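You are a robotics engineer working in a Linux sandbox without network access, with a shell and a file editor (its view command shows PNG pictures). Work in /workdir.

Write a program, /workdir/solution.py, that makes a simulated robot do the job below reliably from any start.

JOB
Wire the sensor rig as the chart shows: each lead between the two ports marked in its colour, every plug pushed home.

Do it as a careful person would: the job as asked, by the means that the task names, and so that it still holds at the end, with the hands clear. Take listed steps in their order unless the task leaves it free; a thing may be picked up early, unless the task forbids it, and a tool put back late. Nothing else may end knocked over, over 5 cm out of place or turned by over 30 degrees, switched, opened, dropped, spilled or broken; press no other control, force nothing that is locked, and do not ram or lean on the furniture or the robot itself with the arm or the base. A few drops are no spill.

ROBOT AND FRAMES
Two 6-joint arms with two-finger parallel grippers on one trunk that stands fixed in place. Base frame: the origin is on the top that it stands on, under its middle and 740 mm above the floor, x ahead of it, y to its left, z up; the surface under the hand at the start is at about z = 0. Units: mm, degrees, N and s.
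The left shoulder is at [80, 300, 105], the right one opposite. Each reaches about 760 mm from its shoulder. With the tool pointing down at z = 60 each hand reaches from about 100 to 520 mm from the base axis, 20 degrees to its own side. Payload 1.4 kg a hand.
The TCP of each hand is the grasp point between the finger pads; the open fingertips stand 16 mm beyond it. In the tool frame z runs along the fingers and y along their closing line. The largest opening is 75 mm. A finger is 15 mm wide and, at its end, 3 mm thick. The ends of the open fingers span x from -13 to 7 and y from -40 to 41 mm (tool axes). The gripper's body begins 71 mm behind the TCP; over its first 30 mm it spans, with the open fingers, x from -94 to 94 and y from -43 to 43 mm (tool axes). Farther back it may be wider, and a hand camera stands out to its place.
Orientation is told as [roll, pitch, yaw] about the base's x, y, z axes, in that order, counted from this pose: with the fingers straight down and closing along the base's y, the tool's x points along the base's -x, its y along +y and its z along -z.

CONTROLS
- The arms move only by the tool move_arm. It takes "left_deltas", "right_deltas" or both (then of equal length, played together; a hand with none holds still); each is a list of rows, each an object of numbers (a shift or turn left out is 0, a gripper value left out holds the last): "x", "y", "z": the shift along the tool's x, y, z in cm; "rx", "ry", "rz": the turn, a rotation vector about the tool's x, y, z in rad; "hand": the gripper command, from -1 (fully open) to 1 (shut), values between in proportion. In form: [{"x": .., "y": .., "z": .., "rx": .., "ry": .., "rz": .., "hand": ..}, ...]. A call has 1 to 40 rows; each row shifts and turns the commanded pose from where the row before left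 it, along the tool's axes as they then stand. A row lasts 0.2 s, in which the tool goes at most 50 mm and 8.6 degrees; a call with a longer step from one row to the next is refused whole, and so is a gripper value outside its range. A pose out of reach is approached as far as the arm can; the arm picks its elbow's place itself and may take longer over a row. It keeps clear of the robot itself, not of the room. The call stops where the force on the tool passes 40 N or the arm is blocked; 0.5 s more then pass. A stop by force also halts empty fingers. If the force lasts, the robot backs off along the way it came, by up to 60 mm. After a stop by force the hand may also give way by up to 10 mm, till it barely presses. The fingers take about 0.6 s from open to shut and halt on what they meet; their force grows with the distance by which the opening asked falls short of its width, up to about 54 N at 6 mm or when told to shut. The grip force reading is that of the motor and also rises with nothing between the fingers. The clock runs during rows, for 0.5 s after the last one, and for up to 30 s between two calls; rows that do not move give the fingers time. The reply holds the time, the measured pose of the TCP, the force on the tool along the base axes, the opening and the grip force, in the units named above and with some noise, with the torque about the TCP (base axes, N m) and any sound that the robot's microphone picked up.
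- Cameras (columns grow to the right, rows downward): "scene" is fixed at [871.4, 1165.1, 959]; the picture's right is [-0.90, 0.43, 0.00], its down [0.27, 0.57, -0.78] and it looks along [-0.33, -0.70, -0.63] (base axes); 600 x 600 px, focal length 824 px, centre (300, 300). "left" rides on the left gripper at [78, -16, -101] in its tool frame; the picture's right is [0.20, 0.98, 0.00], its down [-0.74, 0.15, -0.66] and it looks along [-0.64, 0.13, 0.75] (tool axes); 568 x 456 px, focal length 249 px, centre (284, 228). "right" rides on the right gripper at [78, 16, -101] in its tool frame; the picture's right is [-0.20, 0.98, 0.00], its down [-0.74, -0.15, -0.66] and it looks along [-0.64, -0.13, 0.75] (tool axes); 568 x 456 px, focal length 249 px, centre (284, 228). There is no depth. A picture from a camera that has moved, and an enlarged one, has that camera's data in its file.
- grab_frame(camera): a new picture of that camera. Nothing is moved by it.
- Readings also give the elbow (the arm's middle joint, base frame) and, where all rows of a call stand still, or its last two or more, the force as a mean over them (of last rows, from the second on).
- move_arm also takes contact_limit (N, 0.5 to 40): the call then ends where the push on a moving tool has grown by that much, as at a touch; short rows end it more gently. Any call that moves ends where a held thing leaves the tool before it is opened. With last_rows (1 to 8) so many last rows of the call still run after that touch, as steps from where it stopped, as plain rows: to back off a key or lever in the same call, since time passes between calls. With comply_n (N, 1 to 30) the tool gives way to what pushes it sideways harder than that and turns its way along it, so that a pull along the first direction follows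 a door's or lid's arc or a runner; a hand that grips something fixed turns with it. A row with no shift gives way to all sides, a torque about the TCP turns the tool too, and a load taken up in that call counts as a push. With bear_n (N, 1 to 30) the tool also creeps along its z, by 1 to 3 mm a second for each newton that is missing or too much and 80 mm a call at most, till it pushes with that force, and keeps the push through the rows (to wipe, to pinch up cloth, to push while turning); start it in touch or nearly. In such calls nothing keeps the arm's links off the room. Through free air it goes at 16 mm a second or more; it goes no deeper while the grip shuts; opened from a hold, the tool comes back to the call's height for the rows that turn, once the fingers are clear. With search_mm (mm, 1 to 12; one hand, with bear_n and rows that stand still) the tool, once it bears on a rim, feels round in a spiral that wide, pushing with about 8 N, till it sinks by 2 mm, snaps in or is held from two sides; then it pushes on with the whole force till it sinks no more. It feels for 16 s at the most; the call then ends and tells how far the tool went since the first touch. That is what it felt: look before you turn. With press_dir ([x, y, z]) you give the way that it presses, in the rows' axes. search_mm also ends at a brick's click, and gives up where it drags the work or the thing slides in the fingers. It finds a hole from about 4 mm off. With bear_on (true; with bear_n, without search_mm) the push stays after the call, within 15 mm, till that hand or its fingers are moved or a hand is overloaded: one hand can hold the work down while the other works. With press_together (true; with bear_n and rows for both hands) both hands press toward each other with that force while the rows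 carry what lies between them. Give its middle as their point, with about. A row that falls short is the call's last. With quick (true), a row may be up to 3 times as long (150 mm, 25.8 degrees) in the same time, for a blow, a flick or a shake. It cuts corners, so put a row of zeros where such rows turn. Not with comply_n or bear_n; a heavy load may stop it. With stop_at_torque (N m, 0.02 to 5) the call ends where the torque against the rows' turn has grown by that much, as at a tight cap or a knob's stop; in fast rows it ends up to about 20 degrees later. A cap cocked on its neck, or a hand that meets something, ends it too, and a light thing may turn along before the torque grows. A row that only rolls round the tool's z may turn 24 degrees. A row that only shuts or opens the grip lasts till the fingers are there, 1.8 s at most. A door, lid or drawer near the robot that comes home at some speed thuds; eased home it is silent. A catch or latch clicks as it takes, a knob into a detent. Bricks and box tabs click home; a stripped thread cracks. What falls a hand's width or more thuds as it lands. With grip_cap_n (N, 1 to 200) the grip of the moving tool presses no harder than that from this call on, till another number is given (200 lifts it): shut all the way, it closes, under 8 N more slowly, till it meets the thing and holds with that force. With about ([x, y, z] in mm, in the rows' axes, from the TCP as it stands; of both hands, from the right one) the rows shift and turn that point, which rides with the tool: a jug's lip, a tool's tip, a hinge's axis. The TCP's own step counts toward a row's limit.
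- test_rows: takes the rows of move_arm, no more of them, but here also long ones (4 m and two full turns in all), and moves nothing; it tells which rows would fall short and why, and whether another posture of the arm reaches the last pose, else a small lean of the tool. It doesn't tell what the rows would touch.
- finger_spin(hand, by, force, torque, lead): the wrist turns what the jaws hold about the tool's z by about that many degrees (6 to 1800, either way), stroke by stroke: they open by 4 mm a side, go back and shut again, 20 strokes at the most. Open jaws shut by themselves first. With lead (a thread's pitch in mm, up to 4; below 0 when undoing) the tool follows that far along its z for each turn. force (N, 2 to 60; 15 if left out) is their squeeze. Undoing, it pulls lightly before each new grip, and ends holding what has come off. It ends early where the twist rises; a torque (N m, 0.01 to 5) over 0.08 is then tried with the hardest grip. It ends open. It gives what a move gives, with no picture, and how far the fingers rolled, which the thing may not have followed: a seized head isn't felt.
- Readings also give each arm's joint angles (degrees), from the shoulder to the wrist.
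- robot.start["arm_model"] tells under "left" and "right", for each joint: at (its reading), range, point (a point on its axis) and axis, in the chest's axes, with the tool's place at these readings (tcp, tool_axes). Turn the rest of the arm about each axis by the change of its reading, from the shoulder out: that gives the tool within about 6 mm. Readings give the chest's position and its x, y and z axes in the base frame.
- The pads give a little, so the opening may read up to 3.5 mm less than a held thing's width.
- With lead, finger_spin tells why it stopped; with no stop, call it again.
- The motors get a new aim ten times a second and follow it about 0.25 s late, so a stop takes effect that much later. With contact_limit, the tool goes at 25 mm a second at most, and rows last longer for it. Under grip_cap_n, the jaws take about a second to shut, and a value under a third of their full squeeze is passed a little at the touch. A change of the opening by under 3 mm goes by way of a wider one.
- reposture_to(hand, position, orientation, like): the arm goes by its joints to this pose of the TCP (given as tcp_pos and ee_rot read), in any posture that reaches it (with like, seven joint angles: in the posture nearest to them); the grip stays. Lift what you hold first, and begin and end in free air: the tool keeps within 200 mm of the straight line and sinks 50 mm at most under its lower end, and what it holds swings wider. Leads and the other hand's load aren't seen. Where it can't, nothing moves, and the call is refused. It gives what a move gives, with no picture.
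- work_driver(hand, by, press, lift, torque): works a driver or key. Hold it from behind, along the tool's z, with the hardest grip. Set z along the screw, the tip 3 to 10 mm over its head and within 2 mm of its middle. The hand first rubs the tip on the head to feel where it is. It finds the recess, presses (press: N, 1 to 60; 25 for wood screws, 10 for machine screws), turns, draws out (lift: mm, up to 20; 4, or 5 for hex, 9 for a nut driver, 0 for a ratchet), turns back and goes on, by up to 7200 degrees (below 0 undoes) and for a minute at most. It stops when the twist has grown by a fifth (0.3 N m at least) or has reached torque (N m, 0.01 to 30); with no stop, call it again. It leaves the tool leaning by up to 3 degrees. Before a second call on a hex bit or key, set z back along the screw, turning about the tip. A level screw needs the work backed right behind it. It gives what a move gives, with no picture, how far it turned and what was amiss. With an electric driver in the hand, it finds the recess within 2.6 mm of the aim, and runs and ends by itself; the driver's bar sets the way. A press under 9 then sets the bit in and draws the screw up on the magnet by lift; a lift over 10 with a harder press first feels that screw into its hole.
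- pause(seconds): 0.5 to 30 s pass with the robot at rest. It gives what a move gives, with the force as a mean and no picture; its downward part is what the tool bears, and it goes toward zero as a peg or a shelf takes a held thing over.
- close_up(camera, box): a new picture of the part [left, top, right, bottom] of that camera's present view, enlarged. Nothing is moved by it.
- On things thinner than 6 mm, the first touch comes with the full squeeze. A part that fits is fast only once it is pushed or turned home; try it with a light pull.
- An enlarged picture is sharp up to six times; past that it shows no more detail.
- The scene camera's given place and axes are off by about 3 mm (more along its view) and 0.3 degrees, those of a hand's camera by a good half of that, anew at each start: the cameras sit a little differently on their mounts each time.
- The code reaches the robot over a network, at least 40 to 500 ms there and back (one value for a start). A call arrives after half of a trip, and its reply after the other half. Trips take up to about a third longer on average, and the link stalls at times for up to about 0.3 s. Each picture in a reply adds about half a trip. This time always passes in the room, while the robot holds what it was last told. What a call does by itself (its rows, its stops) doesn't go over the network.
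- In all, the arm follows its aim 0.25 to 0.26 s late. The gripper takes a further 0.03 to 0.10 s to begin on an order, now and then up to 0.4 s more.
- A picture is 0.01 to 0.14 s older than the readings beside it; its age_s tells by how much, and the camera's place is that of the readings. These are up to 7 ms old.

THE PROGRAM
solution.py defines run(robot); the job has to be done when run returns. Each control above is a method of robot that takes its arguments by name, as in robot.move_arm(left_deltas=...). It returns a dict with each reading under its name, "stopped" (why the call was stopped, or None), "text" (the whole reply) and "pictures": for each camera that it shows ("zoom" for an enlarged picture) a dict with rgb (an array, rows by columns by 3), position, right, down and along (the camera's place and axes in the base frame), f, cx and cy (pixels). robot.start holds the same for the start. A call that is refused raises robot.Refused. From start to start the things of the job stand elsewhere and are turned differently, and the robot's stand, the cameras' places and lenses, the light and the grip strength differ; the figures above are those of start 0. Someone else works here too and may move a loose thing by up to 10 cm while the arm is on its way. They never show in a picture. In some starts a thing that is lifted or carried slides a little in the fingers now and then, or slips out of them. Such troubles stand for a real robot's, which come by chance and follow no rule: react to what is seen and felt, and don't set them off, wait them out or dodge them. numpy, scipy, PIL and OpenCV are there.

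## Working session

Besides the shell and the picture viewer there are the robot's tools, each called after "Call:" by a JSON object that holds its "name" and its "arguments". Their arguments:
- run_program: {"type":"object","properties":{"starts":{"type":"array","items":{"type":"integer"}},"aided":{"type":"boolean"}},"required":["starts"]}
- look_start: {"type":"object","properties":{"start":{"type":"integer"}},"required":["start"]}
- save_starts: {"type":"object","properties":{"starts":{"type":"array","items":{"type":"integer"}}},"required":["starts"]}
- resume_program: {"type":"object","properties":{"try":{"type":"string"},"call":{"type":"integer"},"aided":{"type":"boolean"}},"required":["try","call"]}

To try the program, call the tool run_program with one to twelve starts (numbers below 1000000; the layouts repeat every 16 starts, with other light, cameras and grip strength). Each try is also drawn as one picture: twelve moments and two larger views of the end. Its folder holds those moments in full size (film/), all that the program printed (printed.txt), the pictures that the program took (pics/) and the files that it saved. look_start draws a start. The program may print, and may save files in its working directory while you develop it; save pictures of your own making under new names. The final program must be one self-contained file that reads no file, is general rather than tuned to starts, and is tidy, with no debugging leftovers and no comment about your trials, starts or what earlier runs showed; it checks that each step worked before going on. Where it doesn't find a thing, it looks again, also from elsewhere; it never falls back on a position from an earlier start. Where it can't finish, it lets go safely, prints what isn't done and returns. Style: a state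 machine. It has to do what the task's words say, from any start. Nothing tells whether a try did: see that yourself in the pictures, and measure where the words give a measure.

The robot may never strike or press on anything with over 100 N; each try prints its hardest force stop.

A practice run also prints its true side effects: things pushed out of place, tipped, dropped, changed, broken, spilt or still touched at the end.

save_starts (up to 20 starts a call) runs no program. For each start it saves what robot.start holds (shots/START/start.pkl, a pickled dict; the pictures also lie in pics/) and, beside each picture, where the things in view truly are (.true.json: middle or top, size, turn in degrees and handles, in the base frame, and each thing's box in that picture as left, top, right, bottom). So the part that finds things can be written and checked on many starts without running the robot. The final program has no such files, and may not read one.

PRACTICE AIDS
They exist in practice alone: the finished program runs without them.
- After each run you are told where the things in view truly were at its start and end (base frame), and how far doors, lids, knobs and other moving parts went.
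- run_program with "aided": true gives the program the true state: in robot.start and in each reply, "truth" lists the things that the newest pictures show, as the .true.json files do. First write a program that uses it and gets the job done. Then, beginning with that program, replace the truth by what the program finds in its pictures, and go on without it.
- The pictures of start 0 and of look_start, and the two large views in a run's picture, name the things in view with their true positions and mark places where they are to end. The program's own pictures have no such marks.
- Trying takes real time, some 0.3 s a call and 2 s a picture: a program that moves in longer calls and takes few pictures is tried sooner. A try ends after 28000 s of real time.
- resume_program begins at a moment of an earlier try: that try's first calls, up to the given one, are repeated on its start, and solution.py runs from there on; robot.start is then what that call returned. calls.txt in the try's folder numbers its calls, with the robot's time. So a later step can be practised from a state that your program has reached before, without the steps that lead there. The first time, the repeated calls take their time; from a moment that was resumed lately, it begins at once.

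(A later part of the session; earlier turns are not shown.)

```bash
cd /workdir; cat mk.sh; wc -l src/*.py dev/*.py; cat src/1_base.py
```

```text
#!/bin/bash
# mk.sh '<json cfg>'  : development build ;  mk.sh final : the final file
cd /workdir
if [ "$1" = final ]; then cat src/[0-9]*.py > solution.py; else echo "${1:-{\}}" > dev/cfg.json; cat src/[0-9]*.py dev/dbg.py > solution.py; fi
python3 -m py_compile solution.py && echo built
   150 src/1_base.py
   230 src/2_view.py
   281 src/3_plug.py
   254 src/4_arm.py
   194 src/5_plan.py
   435 src/6_job.py
    43 dev/an.py
    94 dev/dbg.py
    22 dev/e1.py
    13 dev/e2.py
    22 dev/e3.py
     7 dev/e4.py
    15 dev/e5.py
    15 dev/e6.py
    28 dev/e7.py
    35 dev/gen_cal.py
    31 dev/hd.py
    38 dev/kin.py
    69 dev/lib.py
    38 dev/lib2.py
    22 dev/probe.py
    19 dev/t_base.py
    16 dev/t_cal.py
    30 dev/t_cal2.py
     8 dev/t_chart.py
    14 dev/t_d.py
     7 dev/t_f.py
    31 dev/t_h.py
     9 dev/t_k.py
    17 dev/t_m.py
    25 dev/t_plug.py
     6 dev/t_r.py
    20 dev/t_reach.py
    35 dev/t_rig.py
    21 dev/t_s.py
    35 dev/vw.py
  2329 total
"""Wire the sensor rig as its chart shows.

The left arm does the work; the right one is parked out of its way.  The arm first
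finds the rig and calibrates itself on the rig's ports.  It then takes each plug
from the table, turns it upright in a light grip against a side wall of the rig,
lines it up over its port and pushes until it snaps home.

Lengths are in mm, angles in degrees, forces in N.  Unless said otherwise, places
are in the rig's frame: origin on the table under the rig's middle, x along the
rows of ports, y toward the data logger, z up.
"""
from collections import namedtuple
from functools import cached_property
from itertools import product

import cv2
import numpy as np
from scipy.optimize import least_squares
from scipy.spatial.transform import Rotation

# ------------------------------------------------------------------ the parts

# A kind of plug: the body's width and thickness, the length of the metal tip,
# and the size of the white rim round the port that takes it.
Kind = namedtuple("Kind", "width thickness tip rim")
USB = Kind(17.0, 10.0, 9.0, (6.5, 14.0))
SYNC = Kind(11.0, 11.0, 14.0, (5.4, 5.4))
POWER = Kind(12.0, 12.0, 10.0, (7.4, 7.4))
JACK = Kind(14.0, 14.0, 30.0, (8.3, 8.3))
BODY = 30.0
SLEEVE = 10.0

TOP = 36.0
PORTS = np.array([(x, 45.0, TOP) for x in (-120, -72, -24, 24, 72, 120)]
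                 + [(x, -49.0, TOP) for x in (-132, -84, -24, 24, 84, 132)])
PORT_KINDS = [USB, SYNC, POWER, USB, JACK, SYNC, USB, SYNC, POWER, JACK, USB, SYNC]

# The rig's blocks as (lowest corner, highest corner).
LOGGER = np.array([(-150, 25, 0), (150, 90, TOP)])
CAMERA_A = np.array([(-155, -93, 0), (-61, -33, TOP)])
AMPLIFIER = np.array([(-46, -93, 0), (46, -33, TOP)])
CAMERA_B = np.array([(61, -93, 0), (155, -33, TOP)])
PLATE = np.array([(-175, -100, 0), (175, 100, 4.0)])
BLOCKS = (LOGGER, CAMERA_A, AMPLIFIER, CAMERA_B, PLATE)

# The chart is a view of the rig from above, drawn on a sheet that leans back.
CHART_PORTS = PORTS * [1.2, 1.2, 0.0]
CHART_LEAN = 60.0
CHART_HALF = np.array([212.0, 156.0])
CHART_GUESS = np.array([0.0, 260.0, 0.0, 0.0, 0.0])

# Each paint as (hue, tolerance of the hue, least saturation).
PAINTS = {"red": (5, 11, 0.60), "orange": (23, 6.5, 0.70), "yellow": (47, 7, 0.66),
          "green": (122, 30, 0.38), "blue": (223, 18, 0.42), "purple": (273, 22, 0.36),
          "teal": (182, 18, 0.40)}
LEAD_COLOURS = ("red", "orange", "yellow", "green", "blue", "purple")
# In a map of a paint, the value of pixels that tell nothing either way.
UNSURE = 0.5
WOOD = np.array([1.0, 0.82, 0.545])

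UP = np.array([0.0, 0.0, 1.0])


# ------------------------------------------------------------------- geometry

def unit(v):
    v = np.asarray(v, float)
    return v / np.linalg.norm(v, axis=-1, keepdims=True)


def wrap(angle):
    return (angle + 180.0) % 360.0 - 180.0


def azimuth(v):
    return np.degrees(np.arctan2(v[..., 1], v[..., 0]))


def heading(angle):
    a = np.radians(angle)
    return np.stack([np.cos(a), np.sin(a), np.zeros_like(a)], -1)


def euler(order, *angles):
    angles = np.stack(np.broadcast_arrays(*angles), -1).astype(float)
    turns = Rotation.from_euler(order, angles.reshape(-1, len(order)), degrees=True)
    return turns.as_matrix().reshape(angles.shape[:-1] + (3, 3))


def turn_vector(R):
    return Rotation.from_matrix(R).as_rotvec()


def frame(R=np.eye(3), p=(0.0, 0.0, 0.0)):
    """The 4 x 4 pose (or a stack of them) with these axes and this origin."""
    R, p = np.asarray(R, float), np.asarray(p, float)
    T = np.zeros(np.broadcast_shapes(R.shape[:-2], p.shape[:-1]) + (4, 4))
    T[..., :3, :3], T[..., :3, 3], T[..., 3, 3] = R, p, 1.0
    return T


def nudge(x):
    """The pose for a shift x[:3] and a rotation vector x[3:]."""
    return frame(Rotation.from_rotvec(x[3:6], degrees=True).as_matrix(), x[:3])


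def shifted(T, by):
    return frame(T[..., :3, :3], T[..., :3, 3] + by)


def placed(R, point, target):
    """The pose with axes R that brings its own `point` to `target`."""
    return frame(R, target - R @ np.asarray(point, float))


def apply(T, points):
    return np.asarray(points, float) @ T[:3, :3].T + T[:3, 3]


def invert(T):
    return np.linalg.inv(T)


def between(A, B, shares):
    """Poses on the straight way from A to B."""
    spin = turn_vector(A[:3, :3].T @ B[:3, :3])
    R = A[:3, :3] @ Rotation.from_rotvec(np.outer(shares, spin)).as_matrix()
    return frame(R, A[:3, 3] + np.outer(shares, B[:3, 3] - A[:3, 3]))


def separation(A, B):
    """The distance and the angle between two poses."""
    cosine = (np.sum(A[:3, :3] * B[:3, :3]) - 1) / 2
    return np.linalg.norm(A[:3, 3] - B[:3, 3]), np.degrees(np.arccos(np.clip(cosine, -1, 1)))


def tool_axes(facing, tilt, roll=0.0):
    """Fingers down, the camera's side toward the azimuth `facing` and lifted by `tilt`."""
    return euler("ZXY", facing, roll, -np.asarray(tilt, float)) @ np.diag([1.0, -1.0, -1.0])


def box_distance(points, box):
    beyond = np.maximum(box[0] - points, points - box[1])
    return np.linalg.norm(np.maximum(beyond, 0), axis=-1) + np.minimum(beyond.max(-1), 0)


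def corners(box):
    return np.array(list(product(*box.T)))
```

```bash
cd /workdir; cat src/4_arm.py
```

```text
# -------------------------------------------------------------------- the arm

class Chain:
    """One arm's kinematics in the base frame, as its motors read it."""

    def __init__(self, model, chest):
        joints = [i for i, (low, high) in enumerate(model["range"]) if high > low]
        self.low, self.high = np.array(model["range"])[joints].T
        self.axes = unit(np.array(model["axis"])[joints])
        self.points = np.array(model["point"])[joints] + chest
        self.home = frame(Rotation.from_matrix(np.array(model["tool_axes"]).T).as_matrix(),
                          np.add(model["tcp"], chest))
        self.home, self.axes, self.points = self.unfold(-np.array(model["at"])[joints])
        self.wrist = np.array([self.points[5, 0], self.points[0, 1], self.points[5, 2]])

    def unfold(self, q):
        """The tool's pose, and each joint's axis and a point on it."""
        q = np.asarray(q, float)
        T, axes, points = frame(p=np.zeros(q.shape[:-1] + (3,))), [], []
        for i, (axis, point) in enumerate(zip(self.axes, self.points)):
            axes.append(T[..., :3, :3] @ axis)
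            points.append(T[..., :3, :3] @ point + T[..., :3, 3])
            R = Rotation.from_rotvec(q[..., i, None] * axis, degrees=True).as_matrix()
            T = T @ placed(R, point, point)
        return T @ self.home, np.stack(axes, -2), np.stack(points, -2)

    def forward(self, q):
        return self.unfold(q)[0]

    def inverse(self, T):
        """Joint angles for the pose; a pose that is too far gives a straight elbow."""
        moved = T @ invert(self.home)
        wrist = moved[..., :3, :3] @ self.wrist + moved[..., :3, 3] - self.points[0]
        swing = -azimuth(wrist)
        M = euler("Z", swing) @ moved[..., :3, :3]
        pitch = np.arctan2(-M[..., 0, 1], -M[..., 2, 1])
        shoulder, upper, fore, hand = np.diff([*self.points[:4], self.wrist], axis=0) @ [1j, 0, 1]
        span = wrist[..., 2] + 1j * np.hypot(wrist[..., 0], wrist[..., 1]) - shoulder - hand * np.exp(1j * pitch)
        cosine = (abs(span) ** 2 - abs(upper) ** 2 - abs(fore) ** 2) / (2 * abs(upper * fore))
        elbow = np.arccos(np.clip(cosine, -1, 1)) - np.angle(fore / upper)
        lift = np.angle(span / (upper + fore * np.exp(1j * elbow)))
        rest = [lift, elbow, pitch - lift - elbow, np.arccos(np.clip(M[..., 1, 1], -1, 1)),
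                np.arctan2(-M[..., 1, 0], M[..., 1, 2])]
        return wrap(np.stack([swing, *np.degrees(rest)], -1))

    def slack(self, q):
        """How far the joints are from their limits and the elbow from being straight."""
        low = np.maximum(self.low, [-180, -180, STRAIGHT_ELBOW, -180, -180, -180])
        return np.minimum(q - low, self.high - q).min(-1)

    def within(self, q, margin=0.5):
        return np.clip(q, self.low + margin, self.high - margin)


STRAIGHT_ELBOW = 32.0
JOINT_STIFFNESS = np.array([80.0, 80.0, 80.0, 10.0, 10.0, 10.0])
ROW_STEP, ROW_TURN, MAX_ROWS = 45.0, 8.2, 40
FULL_OPENING = 75.0
TOOL_DOWN = np.diag([-1.0, 1.0, -1.0])
LENS = np.array([78.0, -16.0, -101.0])
# How far the calibration may stray: the stand's pose, the joints' zeros, the camera's mount.
CALIBRATION_SPREAD = np.array([30, 30, 8, 1.2, 1.2, 10] + [1.2] * 5 + [2.0] + [1.5] * 3 + [0.25] * 3)


class Blocked(Exception):
    """The arm was stopped, or could not go where it was sent."""


class Arm:
    """An arm that is moved in the rig's frame, as far as it has been calibrated to it."""

    def __init__(self, robot, side, sounds):
        self.robot, self.side, self.sounds = robot, side, sounds
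        self.chain = Chain(robot.start["arm_model"][side], np.array(robot.start["chest position"]))
        self.note(robot.start)
        self.aim, self.goal, self.trim = self.read, self.q, np.zeros(3)
        self.mount = frame((invert(self.read) @ camera_pose(robot.start["pictures"][side]))[:3, :3], LENS)
        self.anchor(np.eye(4))

    # calibration

    def anchor(self, stand):
        """Start a calibration from this guess of the base frame's pose."""
        self.stand, self.errors, self.sightings = stand, np.zeros(len(CALIBRATION_SPREAD)), []

    def base(self, errors=None):
        return nudge((self.errors if errors is None else errors)[:6]) @ self.stand

    def tool(self, q=None, errors=None):
        errors = self.errors if errors is None else errors
        return self.base(errors) @ self.chain.forward((self.q if q is None else q) + errors[6:12])

    def lens(self, errors=None):
        """The hand camera's pose in the tool's frame."""
        return self.mount @ nudge((self.errors if errors is None else errors)[12:])

    def learn(self, view, pixels):
        """Refit the calibration with ports that the hand camera sees from here."""
        self.sightings += [(self.q, PORTS[port], (pixel - view.centre) / view.focal)
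                           for port, pixel in pixels.items()]
        q, ports, bearings = (np.array(column) for column in zip(*self.sightings))

        def misses(errors):
            cameras = self.tool(q, errors) @ self.lens(errors)
            local = np.einsum("nij,ni->nj", cameras[:, :3, :3], ports - cameras[:, :3, 3])
            return np.r_[(local[:, :2] - bearings * local[:, 2:]).ravel(), errors / CALIBRATION_SPREAD]

        self.errors = least_squares(misses, self.errors, loss="soft_l1", f_scale=1.5, ftol=1e-4).x

    def joints(self, T):
        return self.chain.inverse(invert(self.base()) @ T) - self.errors[6:12]

    def foot(self):
        return apply(self.base(), self.chain.points[0]) * [1, 1, 0]

    # motion

    def note(self, reply):
        rpy = reply[self.side + "_ee_rot"]
        self.read = frame(euler("xyz", *rpy) @ TOOL_DOWN, reply[self.side + "_tcp_pos"])
        self.q = self.chain.inverse(self.read)
        self.opening = reply[self.side + "_opening"]

    def call(self, control, **arguments):
        """Use one of the robot's controls and note its reply."""
        try:
            reply = getattr(self.robot, control)(**arguments)
        except self.robot.Refused as refusal:
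            raise Blocked from refusal
        self.note(reply)
        self.sounds.append(str(reply.get("heard", "")))
        blocked = reply["stopped"] or any("out of reach" in key for key in reply)
        if blocked or control == "reposture_to":
            self.aim, self.goal, self.trim = self.read, self.q, np.zeros(3)
        if blocked:
            raise Blocked

    def play(self, rows, **options):
        for first in range(0, len(rows), MAX_ROWS):
            self.call("move_arm", **{self.side + "_deltas": rows[first:first + MAX_ROWS]}, **options)

    def reposture(self, T):
        """Let the robot find its own way to the pose."""
        T = self.chain.forward(self.joints(T))
        angles = Rotation.from_matrix(T[:3, :3] @ TOOL_DOWN).as_euler("xyz", degrees=True)
        self.call("reposture_to", hand=self.side, position=T[:3, 3].tolist(), orientation=angles.tolist())

    def follow(self, path, step=ROW_STEP, rest=0, lean=0.0, opening=None):
        """Go through these joint angles, with the commands beyond them by `lean`."""
        rows, last = [], self.aim
        for pose in shifted(self.chain.forward(self.chain.within(np.array(path) + lean)), self.trim):
            distance, angle = separation(last, pose)
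            count = int(max(distance / step, angle / ROW_TURN)) + 1
            for part in between(last, pose, np.arange(1, count + 1) / count):
                change = invert(last) @ part
                values = np.r_[change[:3, 3] / 10, turn_vector(change[:3, :3])]
                rows.append(dict(zip(("x", "y", "z", "rx", "ry", "rz"), values.tolist())))
                last = part
        if opening is not None:
            rows[0]["hand"] = self.hand_value(opening)
        self.aim, self.goal = last, path[-1]
        self.play(rows + [{"x": 0.0}] * rest)

    def leaning(self, q, force, point):
        """What the soft joints' commands must add for a tool's point to press with this force."""
        T, axes, points = self.chain.unfold(q)
        levers = np.cross(axes, apply(T, point) - points) / 1000
        return np.degrees(levers @ (self.base()[:3, :3].T @ force) / JOINT_STIFFNESS)

    def straight(self, start, T, step=ROW_STEP):
        distance, angle = separation(self.tool(start), T)
        count = int(max(distance / (0.95 * step), angle / (0.95 * ROW_TURN))) + 1
        poses = between(self.tool(start), T, np.arange(1, count + 1) / count)
        return list(self.chain.within(self.joints(poses)))

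    def line(self, T, step=ROW_STEP, **options):
        self.follow(self.straight(self.goal, T, step), step, **options)

    def swing(self, start, end, height):
        """A way by the joints that keeps the tool above `height`."""
        fine = self.chain.forward(start + np.linspace(0, 1, 21)[:, None] * (end - start))
        distances, angles = np.array([separation(a, b) for a, b in zip(fine, fine[1:])]).T
        work = np.r_[0, np.cumsum(np.maximum(distances / ROW_STEP, angles / ROW_TURN) + 1e-6)]
        count = int(work[-1] / 0.92) + 1
        shares = np.interp(np.arange(1, count + 1) / count * work[-1], work, np.linspace(0, 1, 21))
        poses = self.tool(start + shares[:, None] * (end - start))
        floor = min(height, self.tool(start)[2, 3], self.tool(end)[2, 3])
        poses[:, 2, 3] = np.maximum(poses[:, 2, 3], floor)
        return list(self.chain.within(self.joints(poses)))

    def raised(self, T, height, reach=1000.0):
        """Joint angles for the pose lifted to `height`, drawn in to `reach` or as far as the arm needs."""
        inward = (self.foot() - T[:3, 3]) * [1, 1, 0]
        insets = np.arange(0, 200, 10)[:, None] + max(np.linalg.norm(inward) - reach, 0)
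        q = self.joints(shifted(T, max(height - T[2, 3], 0) * UP + insets * unit(inward)))
        return self.chain.within(q[np.argmax(q[:, 2] > STRAIGHT_ELBOW + 2)], 2.0)

    def settle(self, tolerance, tries=2):
        """Work off what the soft joints lack of their goal."""
        for _ in range(tries):
            lack = (self.chain.forward(self.goal) - self.read)[:3, 3]
            if np.linalg.norm(lack) < tolerance:
                break
            self.trim = np.clip(self.trim + 0.7 * lack, -6.0, 6.0)
            self.follow([self.goal])

    @staticmethod
    def hand_value(opening):
        return float(np.clip(1 - 2 * opening / FULL_OPENING, -1, 1))

    def grip(self, opening, cap=None):
        options = {} if cap is None else {"grip_cap_n": cap}
        self.play([{"hand": self.hand_value(opening)}], **options)


class Eyes:
    """The scene camera and the working hand's camera."""

    def __init__(self, robot, arm):
        self.robot, self.arm = robot, arm
        self.first = {name: robot.start["pictures"][name] for name in ("scene", arm.side)}
        self.gains = {name: white_balance(picture["rgb"]) for name, picture in self.first.items()}
        self.scene_pose = None

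    def view_of(self, camera, picture):
        if camera == "scene":
            pose = self.arm.base() @ camera_pose(picture) if self.scene_pose is None else self.scene_pose
        else:
            self.arm.q = self.arm.chain.inverse(camera_pose(picture) @ invert(self.arm.mount))
            pose = self.arm.tool() @ self.arm.lens()
        rgb = cv2.transform(np.asarray(picture["rgb"]), np.diag(self.gains[camera]))
        return View(rgb, pose, picture["f"], (picture["cx"] - 0.5, picture["cy"] - 0.5))

    def field(self, camera):
        """What the camera covers from where it is now, without taking a picture."""
        picture = self.first[camera]
        if camera == "scene":
            return self.view_of(camera, picture)
        return View(picture["rgb"], self.arm.tool() @ self.arm.lens(), picture["f"],
                    (picture["cx"] - 0.5, picture["cy"] - 0.5))

    def look(self, camera):
        return self.view_of(camera, self.robot.grab_frame(camera=camera)["pictures"][camera])

    def look_at(self, camera, point, radius):
        """An enlarged view of what lies within `radius` of the point."""
        field = self.field(camera)
        share = np.clip(2 * radius * field.scale(point) / field.size.min(), 1 / 6, 1)
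        size = np.round(share * field.size)
        corner = np.clip(np.round(field.project(point) - size / 2), 0, field.size - size)
        reply = self.robot.close_up(camera=camera, box=[*corner.tolist(), *(corner + size).tolist()])
        return self.view_of(camera, reply["pictures"]["zoom"])
```

```bash
cd /workdir; cat src/5_plan.py
```

```text
# ------------------------------------------------------------------- planning

Grasp = namedtuple("Grasp", "pose above opening cost usable")
Turning = namedtuple("Turning", "site poses point push")

CABLE_REACH = 310.0
GRASP_TILT, GRASP_SLIDE = 5.0, 0.0
# The plug's lean from upright, and the tool's tilt, at the end of the push against the wall.
LAST_LEAN, LAST_TILT = 25.0, 3.0
FINGERTIP = np.array([(-13.0, 0.0, 16.0), (7.0, 0.0, 16.0)])
# Side walls of the rig that a plug can be turned against: (x, y, azimuth into the wall).
WALLS = [(-155, -80, 0), (155, -80, 180), (-155, -66, 0), (155, -66, 180),
         (-150, 72, 0), (150, 72, 180), (-100, -33, -90), (0, -33, -90), (108, -33, -90)]


def hand_spheres(opening):
    """The hand, its camera and the wrist as spheres (x, y, z, radius) in the tool's frame."""
    finger = np.array([(-11.5, 14.5, 1.5), (-3, 14.5, 1.5), (5.5, 14.5, 1.5), (4.5, 6, 3), (-5, 6, 3),
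                       (-19, 6, 3), (3, -5, 5), (-13, -5, 5), (-31, -4, 4), (1, -20, 8), (-22, -20, 8),
                       (-50, -19, 6), (-2, -42, 12), (-36, -42, 12), (-69, -36, 8), (-88, -52, 10)])
    spheres = [(x, side * (opening / 2 + r), z, r) for side in (-1, 1) for x, z, r in finger]
    spheres += [(x, y, -78, 22) for x in (-72, -44, -16) for y in (-22, 22)]
    return np.array(spheres + [(*LENS, 21), (40, -10, -112, 10), (-44, 0, -120, 35), (-44, 0, -166, 62)])


class Room:
    """What stands round the arm, and the plans that keep clear of it."""

    def __init__(self, arm):
        self.arm = arm
        self.chart = None
        self.standing = {}

    def columns(self):
        """Upright things as (foot, radius, height): the robot's own parts, and plugs in ports."""
        foot = self.arm.foot()
        post = apply(self.arm.base(), [0, 0, 0])
        own = [(foot, 62.0, 150.0), (post, 48.0, 60.0), (post, 35.0, 500.0), (2 * post - foot, 80.0, 300.0)]
        return own + [(PORTS[port], PORT_KINDS[port].width / 2, TOP + BODY + SLEEVE + 4)
                      for port in self.standing]

    def distance(self, points):
        distances = [points[..., 2]] + [box_distance(points, block) for block in BLOCKS]
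        for foot, radius, height in self.columns():
            aside, over = np.linalg.norm((points - foot)[..., :2], axis=-1) - radius, points[..., 2] - height
            distances.append(np.where(over > 0, np.hypot(np.maximum(aside, 0), over), aside))
        if self.chart is None:
            distances.append(190.0 - points[..., 1])
        else:
            sheet = np.array([[*-CHART_HALF, -120], [*CHART_HALF, 4]])
            distances.append(box_distance(apply(invert(self.chart), points), sheet))
        return np.min(distances, 0)

    def clearance(self, T, opening):
        """The gap between the hand, at each of these poses, and everything else."""
        spheres = hand_spheres(opening)
        centres = np.einsum("...ij,mj->...mi", T[..., :3, :3], spheres[:, :3]) + T[..., None, :3, 3]
        return (self.distance(centres) - spheres[:, 3]).min(-1)

    def slack(self, T):
        return self.arm.chain.slack(self.arm.joints(T))

    def route(self, T, height):
        """Joint angles up to `height`, across and down to the pose; drawn in where room is short."""
        arm, ways = self.arm, []
        for reach in (1000.0, 420.0, 340.0):
            up, over = arm.raised(arm.tool(arm.goal), height, reach), arm.raised(T, height, reach)
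            across = arm.swing(up, over, height)
            ways.append((min(self.clearance(arm.tool(np.array(across)), arm.opening).min(), 12) + reach / 500,
                         arm.straight(arm.goal, arm.tool(up)) + across + arm.straight(over, T)))
        return max(ways, key=lambda way: way[0])[1]

    def inward(self, place):
        return azimuth(self.arm.foot() - place)

    def viewpoint(self, target, distance=230.0, slew=0.0, tilt=None, lowest=125.0):
        """A pose from which the hand camera sees the target, clear of the fingers."""
        slews, tilts, distances = np.array(list(product(
            range(-90, 91, 15), range(-70, 31, 5), range(150, 460, 20))), float).T
        R = tool_axes(self.inward(target) + slews, tilts)
        sight = R @ unit([-0.32, 0.065, 1.0])
        poses = frame(R, target - distances[:, None] * sight - R @ LENS)
        slant = np.degrees(np.arccos(-sight[:, 2])) / 4 if tilt is None else abs(tilts - tilt)
        costs = slant + abs(distances - distance) / 8 + abs(slews - slew) / 3
        usable = np.nonzero((self.slack(poses) > 3) & (poses[:, 2, 3] > lowest))[0]
        usable = usable[np.argsort(costs[usable])][:400]
        clear = usable[self.clearance(poses[usable], FULL_OPENING) > 15]
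        return poses[clear[0]] if len(clear) else None

    def grasp(self, plug, kind, refused=()):
        """The best way to take a lying plug; it is `usable` if the plug can be turned from it."""
        flips, skews, tilts, rolls, slides = np.array(list(product(
            (0, 180), (0, 12, -12, 24, -24, 36, -36), range(-45, 26, 5),
            (0, 10, -10, 20, -20), (0, -5, 5))), float).T
        axis = plug[:3, 0]
        level = euler("ZY", azimuth(axis), -np.degrees(np.arcsin(axis[2])))
        width, roll = kind.width, 0.0
        if kind is USB:
            roll = np.degrees(np.arctan2(plug[:3, 1] @ level[:, 2], plug[:3, 1] @ level[:, 1]))
            on_edge = abs(wrap(2 * roll)) > 100
            width, roll = kind.thickness if on_edge else kind.width, wrap(2 * (roll + 90 * on_edge)) / 2
        R = level @ euler("X", rolls) @ tool_axes(flips + skews, tilts)
        poses = placed(R, PINCH, plug[:3, 3] + (GRASP_SLIDE + slides[:, None]) * axis)
        underside = (kind.thickness + kind.width - width) / 2
        depth = (level[:, 2] @ R) @ (FINGERTIP - PINCH).T
        sink = np.maximum(depth.min(1) + underside + 0.5, -6) * np.cos(np.radians(rolls)) ** 2
        poses = shifted(poses, -sink[:, None] * level[:, 2])
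        lift = unit(UP - R[:, :, 1] * R[:, 2:, 1])
        aboves = shifted(poses, 35 * lift)
        usable = (flips == 0) & (tilts >= -5) & (abs(rolls - roll) < 15)
        costs = (0.4 * abs(tilts - GRASP_TILT) + 0.9 * abs(skews) + 0.8 * abs(rolls - roll) + 1.5 * abs(slides)
                 + 30 * ~usable + 10 * (flips > 0))
        for pose in refused:
            costs += 40 * (np.sum(R * pose[:3, :3], (1, 2)) > 2.9)
        reachable = np.nonzero((self.slack(poses) > 2.5) & (self.slack(aboves) > 0))[0]
        best = None
        for chunk in np.array_split(reachable[np.argsort(costs[reachable])], len(reachable) // 200 + 1):
            if not len(chunk) or best is not None and best.cost < costs[chunk[0]]:
                break
            for gap in (8.0, 4.5):
                room = np.min([self.clearance(shifted(poses[chunk], up * lift[chunk]), width + 2 * gap)
                               for up in (7, 20, 35)], 0)
                total = costs[chunk] + 2 * (8 - gap) + 5 * np.maximum(5 - room, 0) + 1000 * (room < 0.5)
                i = chunk[np.argmin(total)]
                if total.min() < (1000 if best is None else best.cost):
                    best = Grasp(poses[i], aboves[i], width + 2 * gap, total.min(), bool(usable[i]))
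        return best

    def turning(self, held, kind, tether, refused):
        """The way along which a wall turns the held plug until it points along the fingers."""
        axis = held[:3, 0]
        pivot = held[:3, 3] + axis * np.clip((PINCH - held[:3, 3]) @ axis, -13, 13)
        tip = apply(held, tip_of(kind))
        lever, angle = np.linalg.norm(tip - pivot), plug_angle(held)
        first_tilt = np.clip(48 - angle, -40, LAST_TILT)
        shares = np.linspace(0, 1, 7)
        leans = (angle + first_tilt) * (1 - shares) + LAST_LEAN * shares
        tilts = first_tilt + (LAST_TILT - first_tilt) * shares ** 2
        leans = np.minimum(leans, angle + tilts)
        rise = lever * np.cos(np.radians(leans))
        low = 27 - (rise[-1] - rise[0])
        here, best = self.arm.tool()[:3, 3], (1000, None)
        for (site, (x, y, into)), skew in product(enumerate(WALLS), (0, 12, -12, 24, -24)):
            back = lever * np.sin(np.radians(leans)) + 2.0
            places = np.array([x, y, low]) - back[:, None] * heading(into + skew) + rise[:, None] * UP
            poses = placed(tool_axes(into + skew, tilts), pivot, places)
            room = self.clearance(poses, self.arm.opening).min()
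            cost = (np.linalg.norm(places[0] - here) / 12 + 0.4 * abs(skew) + 3 * max(7 - room, 0)
                    + 6 * refused.count(site) + 30 * (into == -90) + 6 * (y > 0))
            if tether is not None:
                cost += max(np.linalg.norm(places[0] - tether) - CABLE_REACH + 40, 0)
            if room > 0 and self.slack(poses).min() > 2 and cost < best[0]:
                best = cost, Turning(site, poses, tip, heading(float(into)))
        return best[1]

    def seating(self, held, kind, port):
        """The tool's pose that puts the held plug home in the port with the least twist, or None."""
        spins = np.arange(0, 360, 180.0 if kind is USB else 7.5)
        poses = np.array([seated(port, spin) for spin in spins]) @ invert(held)
        room = self.clearance(shifted(poses, 4 * UP), self.arm.opening + 10)
        slack = np.minimum(self.slack(poses), self.slack(shifted(poses, (kind.tip + 15) * UP)))
        twists = wrap(azimuth(poses[:, :3, 0]) - azimuth(self.arm.tool(self.arm.goal)[:3, 0]))
        costs = (abs(twists) / 8 + 2 * np.maximum(10 - room, 0) + np.maximum(10 - slack, 0)
                 + 1000 * ((slack < 1) | (room < -2)))
        return poses[np.argmin(costs)] if costs.min() < 1000 else None

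    def lay_down(self, held, kind, tether, refused):
        """A pose that lays the held plug on free table, where it can be taken well."""
        here = self.arm.tool() @ held
        xs, ys, slews = np.array(list(product(range(-380, 381, 20), range(-260, 121, 20),
                                              range(-60, 61, 20))), float).T
        places = np.stack([xs, ys, np.full_like(xs, kind.thickness / 2 + 3)], -1)
        facings = self.inward(places) + slews
        angle = plug_angle(held)
        R = tool_axes(facings + 180 * (angle < 0), np.clip(np.sign(angle) * 90 - angle, -45, 25))
        poses = placed(R, held[:3, 3], places)
        lowest = poses[:, 2:3, :3] @ np.vstack([FINGERTIP, *(apply(held, part) for part in PARTS[kind])]).T
        poses = shifted(poses, (1 - lowest.min(-1) - poses[:, 2:3, 3]) * UP)
        retakes = [placed(tool_axes(facings + slip, 8.0), PINCH, places) for slip in (-25, 25)]
        ways = places - here[:3, 3]
        costs = (np.linalg.norm(ways, axis=1) / 10 + abs(wrap(facings - azimuth(here[:3, 0]))) / 5
                 + abs(wrap(facings - azimuth(ways))) / 10 + abs(slews) / 10)
        for place in refused:
            costs += 30 * (np.linalg.norm(places - place, axis=1) < 50)
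        if tether is not None:
            costs += np.maximum(np.linalg.norm(places - tether, axis=1) - CABLE_REACH + 40, 0)
        good = (self.slack(poses) > 3) & (self.slack(retakes[0]) > 4) & (self.slack(retakes[1]) > 4)
        good &= (box_distance(places, PLATE) > 45) & (self.distance(places + 60 * UP) > 55)
        for i in np.nonzero(good)[0][np.argsort(costs[good])][:200]:
            if min(self.clearance(shifted(T[i], 12 * UP), 30.0) for T in (poses, *retakes)) > 6:
                return poses[i]
        return None
```

```bash
cd /workdir; cat src/6_job.py
```

```text
# -------------------------------------------------------------------- the job

CARRY_HEIGHT = 150.0
FIRM, LIGHT = 60.0, 1.0
TURN_FORCE = 1.2
UPRIGHT = (-8.0, 33.0)
# The joint angles through which the right arm is put away.
PARKING = [(10, -28, 110, 80, 90, 0), (10, -35, 85, 15, 90, 0), (10, -18, 45, -10, 90, 0)]
# Places to look at, in turn, for a plug that the scene camera doesn't show.
SEARCH_PLACES = np.array([(-260, -90, 0), (-270, 60, 0), (250, -90, 0), (260, 60, 0), (-90, -170, 0),
                          (60, -150, 0), (-70, 20, 0), (80, 20, 0), (-420, -20, 0), (400, 20, 0),
                          (-260, -240, 0)], float)
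# Views of the rig for the calibration: (x of the aim, slew, tilt).
CALIBRATION_VIEWS = [(90, -60, -25), (100, -15, 5), (60, 55, -10), (-70, 70, -25), (-110, 20, 0), (-60, -45, -10)]
# Where to try the plug next, along and across the camera's side, after it met the rim.
RETRY_STEPS = [(0, 0), (0, 0), (2, 0), (-2, 0), (0, 1.8), (0, -1.8), (4, 0), (-4, 0)]


class Job:
    """The state machine: each state is a method that returns the next state."""

    def __init__(self, robot):
        self.robot, self.sounds = robot, []
        self.arm = Arm(robot, "left", self.sounds)
        self.eyes = Eyes(robot, self.arm)
        self.room = Room(self.arm)
        self.wiring = {}
        self.colour = self.port = self.plug = self.held = self.hint = None
        self.setbacks, self.refused, self.blockings = {}, {}, 0

    def run(self):
        state = self.prepare
        while state is not None:
            state = self.step(state)

    def step(self, state):
        try:
            return state()
        except Blocked:
            self.blockings += 1
            return self.back_off if self.blockings < 40 else self.give_up

    # helpers

    @property
    def kind(self):
        return PORT_KINDS[self.port]

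    @property
    def tether(self):
        """Where the lead's other end is plugged in, if it is."""
        ports = [port for port in self.wiring[self.colour] if port in self.room.standing]
        return PORTS[ports[0]] if ports else None

    def heard(self, sound):
        return any(sound in words for words in self.sounds)

    def open_ports(self):
        return [(colour, port) for colour, ports in self.wiring.items()
                for port in ports if port not in self.room.standing]

    def setback(self, state):
        """Go on with `state`, unless this lead has used up its tries for now."""
        self.setbacks[self.colour] = self.setbacks.get(self.colour, 0) + 1
        return state if self.setbacks[self.colour] % 12 else self.put_aside

    def go(self, T, height=CARRY_HEIGHT, **options):
        self.arm.trim = np.zeros(3)
        self.arm.follow(self.room.route(T, height), **options)

    def visit(self, target, **wishes):
        pose = self.room.viewpoint(np.asarray(target, float), **wishes)
        if pose is not None:
            self.go(pose, min(CARRY_HEIGHT, pose[2, 3]), rest=1)
        return pose is not None

    def paint(self, view):
        """Where the lead's paint shows; UNSURE where the chart or the rig could mislead."""
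        mask = paint_map(view.rgb, self.colour)
        sheet = corners(np.array([[*-CHART_HALF - 6, 0], [*CHART_HALF + 6, 1]]))
        others = [apply(self.room.chart, sheet)]
        if self.colour == "red":
            others.append(corners(AMPLIFIER + [[-3], [3]]))
        for port, colour in self.room.standing.items():
            if colour == self.colour:
                others.append(PORTS[port] + corners(np.array([(-11, -11, -2), (11, 11, BODY + SLEEVE)])))
        for points in others:
            mask[hull_mask(view, points) & (mask > 0)] = UNSURE
        return mask

    def holding(self):
        kind = self.kind
        return kind.thickness - 3.5 < self.arm.opening < kind.width + 3.0

    def see_held(self, spread, ahead=0.0):
        """Measure how the plug sits in the hand; returns the view, or None if the plug isn't there."""
        if not self.holding():
            return None
        aim = apply(self.arm.tool() @ self.held, [(self.kind.tip + ahead) / 2 - 8, 0, 0])
        view = self.eyes.look_at(self.arm.side, aim, 30 + (self.kind.tip + ahead) / 2)
        fit = fit_held_plug(view, paint_map(view.rgb, self.colour, 10), self.kind, self.arm.tool(),
                            self.held, np.array(spread))
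        if fit.quality < 0.4:
            return None
        self.held = fit.pose
        return view

    def next_for_held(self):
        """The state that suits the way the plug sits in the hand."""
        angle = plug_angle(self.held)
        if UPRIGHT[0] < angle < UPRIGHT[1]:
            return self.insert
        return self.turn if 0 < angle < 102 else self.lay_down

    # states: getting to know the place

    def prepare(self):
        """Stretch the right arm straight up, out of the way."""
        spare = Arm(self.robot, "right", self.sounds)
        stops = np.vstack([spare.q, PARKING])
        try:
            spare.follow([q for start, end in zip(stops, stops[1:]) for q in np.linspace(start, end, 14)])
        except Blocked:
            print("The right arm could not be parked.")
        return self.find_rig

    def find_rig(self):
        arm = self.arm
        for (out, tilt), facing in product(((220, -10), (190, -6), (300, -18)), (-35.0, -55.0, -10.0, 25.0)):
            T = frame(tool_axes(facing + 180, tilt), arm.foot() + out * heading(facing) + 180 * UP)
            up = arm.raised(arm.tool(), CARRY_HEIGHT)
            arm.follow([up] + arm.swing(up, arm.joints(T), CARRY_HEIGHT), rest=1, opening=FULL_OPENING)
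            view = self.eyes.look(arm.side)
            for rig in rig_guesses(view):
                rough = view.moved(invert(rig) @ view.pose)
                pixels = find_ports(rough, 22.0)
                if len(pixels) >= 4:
                    pixels = find_ports(refit_camera(rough, pixels), 6.0)
                if len(pixels) >= 7:
                    arm.anchor(invert(rig))
                    arm.learn(view, pixels)
                    return self.calibrate
        print("Not done: the rig was not found.")
        return None

    def calibrate(self):
        """Look at the ports from several postures, to learn where the hand truly is."""
        for x, slew, tilt in CALIBRATION_VIEWS:
            if self.visit((x, 0, TOP), distance=190, slew=slew, tilt=tilt):
                view = self.eyes.look(self.arm.side)
                pixels = find_ports(view, 16.0)
                if len(pixels) >= 4:
                    pixels = find_ports(refit_camera(view, pixels), 3.0)
                if len(pixels) >= 5:
                    self.arm.learn(view, pixels)
        if len(self.arm.sightings) < 30:
            print("Not done: the rig's ports were not seen well enough.")
            return None
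        return self.study_chart

    def study_chart(self):
        self.visit(SEARCH_PLACES[-1])
        view = self.eyes.look_at("scene", np.zeros(3), 190)
        pixels = find_ports(view, 20.0)
        if len(pixels) >= 5:
            self.eyes.scene_pose = refit_camera(view, pixels, 6.0).pose
        for slew in (None, -30, 0, -60, 30, -15):
            middle = (chart_pose(CHART_GUESS) if self.room.chart is None else self.room.chart)[:3, 3]
            if slew is None or self.visit(middle, distance=380, slew=slew, tilt=-65):
                view = self.eyes.look_at("scene" if slew is None else self.arm.side, middle, 330)
                sheet = find_chart(view)
                if sheet is not None:
                    self.room.chart, self.wiring = sheet, read_chart(view, sheet) or {}
                if self.wiring:
                    return self.choose
        print("Not done: the chart could not be read.")
        return None

    # states: one plug

    def choose(self):
        """Take up the next open port: a lead's second end first, then lead by lead."""
        todo = [(colour, port) for colour, port in self.open_ports() if self.setbacks.get(colour, 0) < 36]
        if not todo:
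            return self.finish
        self.colour, self.port = min(todo, key=lambda entry: (
            self.setbacks.get(entry[0], 0) // 12,
            not any(port in self.room.standing for port in self.wiring[entry[0]]),
            ORDER.index(entry[0])))
        self.refused = {"grasp": [], "wall": [], "place": []}
        return self.search

    def loose_plugs(self, camera, view):
        """Each loose plug of the lead's colour that the view shows, measured in an enlarged view."""
        spots = thick_spots(view, self.paint(view), self.kind)
        spots = [spot for spot in spots if box_distance(spot, PLATE) < 380 and spot[1] < 330]
        if self.hint is not None:
            spots.sort(key=lambda spot: np.linalg.norm(spot - self.hint) > 60)
        for spot in spots[:4]:
            close = self.eyes.look_at(camera, spot, 50)
            fit = fit_loose_plug(close, self.paint(close), self.kind, spot)
            if fit.quality > 0.5:
                yield fit.pose

    def views_for_search(self):
        hint = self.hint if self.hint is not None else self.tether
        if self.hint is not None and self.visit(self.hint):
            yield self.arm.side, self.eyes.look(self.arm.side)
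        yield "scene", self.eyes.look_at("scene", np.array([0.0, -40.0, 0.0]), 370)
        hint = PORTS[self.wiring[self.colour]].mean(0) if hint is None else hint
        for place in sorted(SEARCH_PLACES, key=lambda place: np.linalg.norm(place - hint)):
            if self.visit(place):
                yield self.arm.side, self.eyes.look(self.arm.side)

    def search(self):
        for camera, view in self.views_for_search():
            best = None
            for plug in self.loose_plugs(camera, view):
                grasp = self.room.grasp(plug, self.kind, self.refused["grasp"])
                if grasp is not None and (best is None or grasp.cost < best[0]):
                    best = grasp.cost, plug
                if best is not None and (grasp is not None and grasp.usable or self.tether is not None):
                    break
            if best is not None:
                self.plug, self.hint = best[1], None
                if self.tether is None:
                    self.port = min(self.wiring[self.colour],
                                    key=lambda port: np.linalg.norm(PORTS[port] - self.plug[:3, 3]))
                return self.pick
        return self.put_aside

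    def pick(self):
        arm, kind = self.arm, self.kind
        grasp = self.room.grasp(self.plug, kind, self.refused["grasp"])
        if grasp is None:
            return self.setback(self.search)
        self.hint = self.plug[:3, 3]
        for _ in range(3):
            near = np.linalg.norm(self.hint - arm.tool()[:3, 3]) < 90
            self.go(grasp.above, grasp.above[2, 3] + 25 if near else CARRY_HEIGHT, rest=1, opening=grasp.opening)
            view = self.eyes.look_at(arm.side, self.plug[:3, 3], 48)
            fit = fit_loose_plug(view, self.paint(view), kind, self.plug[:3, 3])
            previous, grasp = grasp, fit.quality > 0.45 and self.room.grasp(fit.pose, kind, self.refused["grasp"])
            if not grasp:
                return self.setback(self.search)
            self.plug = fit.pose
            distance, angle = separation(previous.pose, grasp.pose)
            if distance < 25 and angle < 25:
                break
        self.refused["grasp"].append(grasp.pose)
        path = arm.straight(arm.goal, between(grasp.above, grasp.pose, [0.5])[0])
        arm.follow(path + arm.straight(path[-1], grasp.pose, 8.0), rest=1, opening=grasp.opening)
        arm.settle(1.5, 1)
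        held = invert(arm.tool()) @ self.plug
        arm.grip(0.0, FIRM)
        if self.holding():
            self.held = self.squared(held)
            arm.line(shifted(grasp.above, 10 * UP), 25.0, rest=1)
            if self.see_held((5, 3, 2.5, 1)) is not None:
                self.refused["grasp"].pop()
                self.hint = None
                return self.next_for_held()
            arm.line(shifted(grasp.pose, 5 * UP), 25.0)
        self.held = None
        arm.grip(grasp.opening)
        arm.line(grasp.above)
        return self.setback(self.search)

    def squared(self, held):
        """The plug's pose once the pads have lined it up between them."""
        across = self.kind is USB and self.arm.opening < (USB.width + USB.thickness) / 2 - 1
        return frame(euler("YX", plug_angle(held) - 90, 90 * across), held[:3, 3] * [1, 0, 1])

    def lay_down(self):
        """Lay the plug where it can be taken with the camera's side toward its tip."""
        arm = self.arm
        pose = self.room.lay_down(self.held, self.kind, self.tether, self.refused["place"])
        if pose is not None:
            self.hint = (pose @ self.held)[:3, 3]
            self.refused["place"].append(self.hint)
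            low = np.linalg.norm(self.hint - arm.tool()[:3, 3]) < 300 and self.hint[0] * arm.tool()[0, 3] > 175 ** 2
            self.go(shifted(pose, 15 * UP), 70.0 if low else CARRY_HEIGHT)
            arm.line(pose, 8.0)
        plug = arm.tool() @ self.held
        self.plug, self.held = frame(euler("Z", azimuth(plug[:3, 0])), plug[:3, 3] * [1, 1, 0] + 6 * UP), None
        arm.grip(self.kind.width + 14)
        arm.line(shifted(arm.tool(arm.goal), 50 * UP))
        return self.setback(self.pick)

    def turn(self):
        """Push the plug's tip against a wall in a light grip, so that it swings upright."""
        arm = self.arm
        plan = self.room.turning(self.held, self.kind, self.tether, self.refused["wall"])
        if plan is None:
            return self.lay_down
        self.refused["wall"].append(plan.site)
        start = shifted(plan.poses[0], -8 * plan.push)
        beside = (start - arm.tool())[:3, 3] @ plan.push > -5
        self.go(start, start[2, 3] + 15 if beside else 120.0)
        arm.settle(2.5)
        if not self.holding():
            return self.lost
        arm.grip(0.0, LIGHT)
        path, force = list(arm.joints(plan.poses)), TURN_FORCE
        leans = [arm.leaning(q, force * plan.push, plan.point) for q in path]
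        arm.follow([path[0]] + path, 5.0, rest=1, lean=np.array([0 * leans[0]] + leans))
        for _ in range(4):
            behind = (plan.poses[-1] - arm.tool())[:3] @ np.r_[PINCH, 1] @ plan.push
            if behind < 2.5:
                break
            force += 0.2 + 0.12 * behind
            arm.follow([path[-1]], 5.0, rest=1, lean=arm.leaning(path[-1], force * plan.push, plan.point))
        arm.line(shifted(plan.poses[-1], -12 * plan.push), 12.0)
        arm.grip(0.0, FIRM)
        self.held = placed(euler("Y", LAST_LEAN - LAST_TILT - plug_angle(self.held)), PINCH, PINCH) @ self.held
        arm.line(shifted(plan.poses[-1], 20 * UP - 35 * plan.push), rest=1)
        if self.see_held((16, 7, 6, 1)) is None:
            return self.lost
        following = self.next_for_held()
        return following if following == self.insert else self.setback(following)

    def lost(self):
        """The plug has left the grip, or sits in it so that it can't be made out."""
        if self.arm.opening > 2.0:
            return self.lay_down
        self.hint, self.held = self.arm.tool()[:3, 3] * [1, 1, 0], None
        self.arm.grip(30.0, FIRM)
        return self.setback(self.search)

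    def insert(self):
        arm, kind, port = self.arm, self.kind, self.port

        def tip_height():
            return apply(arm.tool() @ self.held, tip_of(kind))[2] - TOP

        for attempt, step in enumerate(RETRY_STEPS):
            home = self.room.seating(self.held, kind, port)
            if home is None:
                break
            hover = shifted(home, (kind.tip + 10) * UP)
            if attempt == 0:
                self.go(hover, hover[2, 3] + 45, rest=1)
            else:
                arm.line(hover, 20.0, rest=1)
            view = self.see_held((5, 3, 2, 0.7), 16)
            if view is None:
                return self.lost
            if not UPRIGHT[0] - 5 < plug_angle(self.held) < UPRIGHT[1] + 5:
                return self.setback(self.next_for_held())
            home = self.room.seating(self.held, kind, port)
            if home is None:
                break
            seen = port_sightings(view, port, 4.0)
            offset = seen[0][0] - PORTS[port] if seen and seen[0][1] > 0.6 else np.zeros(3)
            ahead = heading(azimuth(home[:3, 0]))
            home = shifted(home, offset + step[0] * ahead + step[1] * np.cross(UP, ahead))
            arm.line(shifted(home, (kind.tip + 4) * UP), 8.0)
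            arm.settle(0.8, 3)
            arm.line(shifted(home, (kind.tip - 5) * UP), 4.0, rest=1)
            self.sounds.clear()
            if self.push_home(home, apply(self.held, tip_of(kind)), tip_height):
                return self.release
        arm.line(shifted(arm.tool(arm.goal), (kind.tip + 10) * UP), 20.0)
        return self.setback(self.lay_down)

    def push_home(self, home, point, tip_height):
        """Press the plug in, harder while it is inside the port but hasn't snapped."""
        arm, kind = self.arm, self.kind
        for force in (6.0, 14.0, 20.0, 27.0):
            depth = np.clip(4 - tip_height(), 5, kind.tip)
            q = arm.joints(shifted(home, (kind.tip - depth) * UP))
            arm.follow([q], 8.0, rest=2, lean=arm.leaning(q, -force * UP, point))
            if self.heard("snap"):
                break
            if force > 10 and tip_height() > -1.5 - 0.17 * force:
                break
        q = arm.joints(shifted(home, max(kind.tip + tip_height(), 0) * UP))
        arm.follow([q], 20.0)
        return self.heard("snap") and not self.heard("pop")

    def release(self):
        arm = self.arm
        arm.grip(arm.opening + 14)
        arm.line(shifted(arm.tool(arm.goal), 70 * UP), 30.0)
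        self.room.standing[self.port] = self.colour
        self.held = self.hint = None
        return self.choose

    def back_off(self):
        """Get clear after a stop, and take the work up again."""
        arm = self.arm
        try:
            arm.line(shifted(arm.tool(), 40 * UP), 20.0)
            arm.follow(arm.straight(arm.goal, arm.tool(arm.raised(arm.tool(), 120.0, 400.0))))
        except Blocked:
            arm.reposture(arm.tool(arm.raised(frame(tool_axes(self.room.inward(arm.tool()[:3, 3]), -15.0),
                                                    arm.tool()[:3, 3]), CARRY_HEIGHT, 300.0)))
        if not self.wiring:
            return self.find_rig if not arm.sightings else self.study_chart
        if self.held is None:
            arm.grip(30.0, FIRM)
            return self.setback(self.search)
        arm.grip(0.0, FIRM)
        return self.lost if self.see_held((20, 7, 6, 1)) is None else self.setback(self.next_for_held())

    def put_aside(self):
        """Leave this lead for now, with the hand empty."""
        self.setbacks[self.colour] = (self.setbacks.get(self.colour, 0) + 11) // 12 * 12 or 12
        if self.held is not None:
            self.lay_down()
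        self.hint = None
        return self.choose

    def finish(self):
        self.visit(SEARCH_PLACES[-1])
        return self.report

    def give_up(self):
        try:
            self.arm.grip(FULL_OPENING / 2)
        except Blocked:
            print("The hand could not be opened.")
        return self.report

    def report(self):
        for colour, port in self.open_ports():
            print(f"Not done: the {colour} plug is not home in port {port + 1}.")
        return None


ORDER = ["blue", "yellow", "red", "green", "purple", "orange"]


def run(robot):
    Job(robot).run()
```

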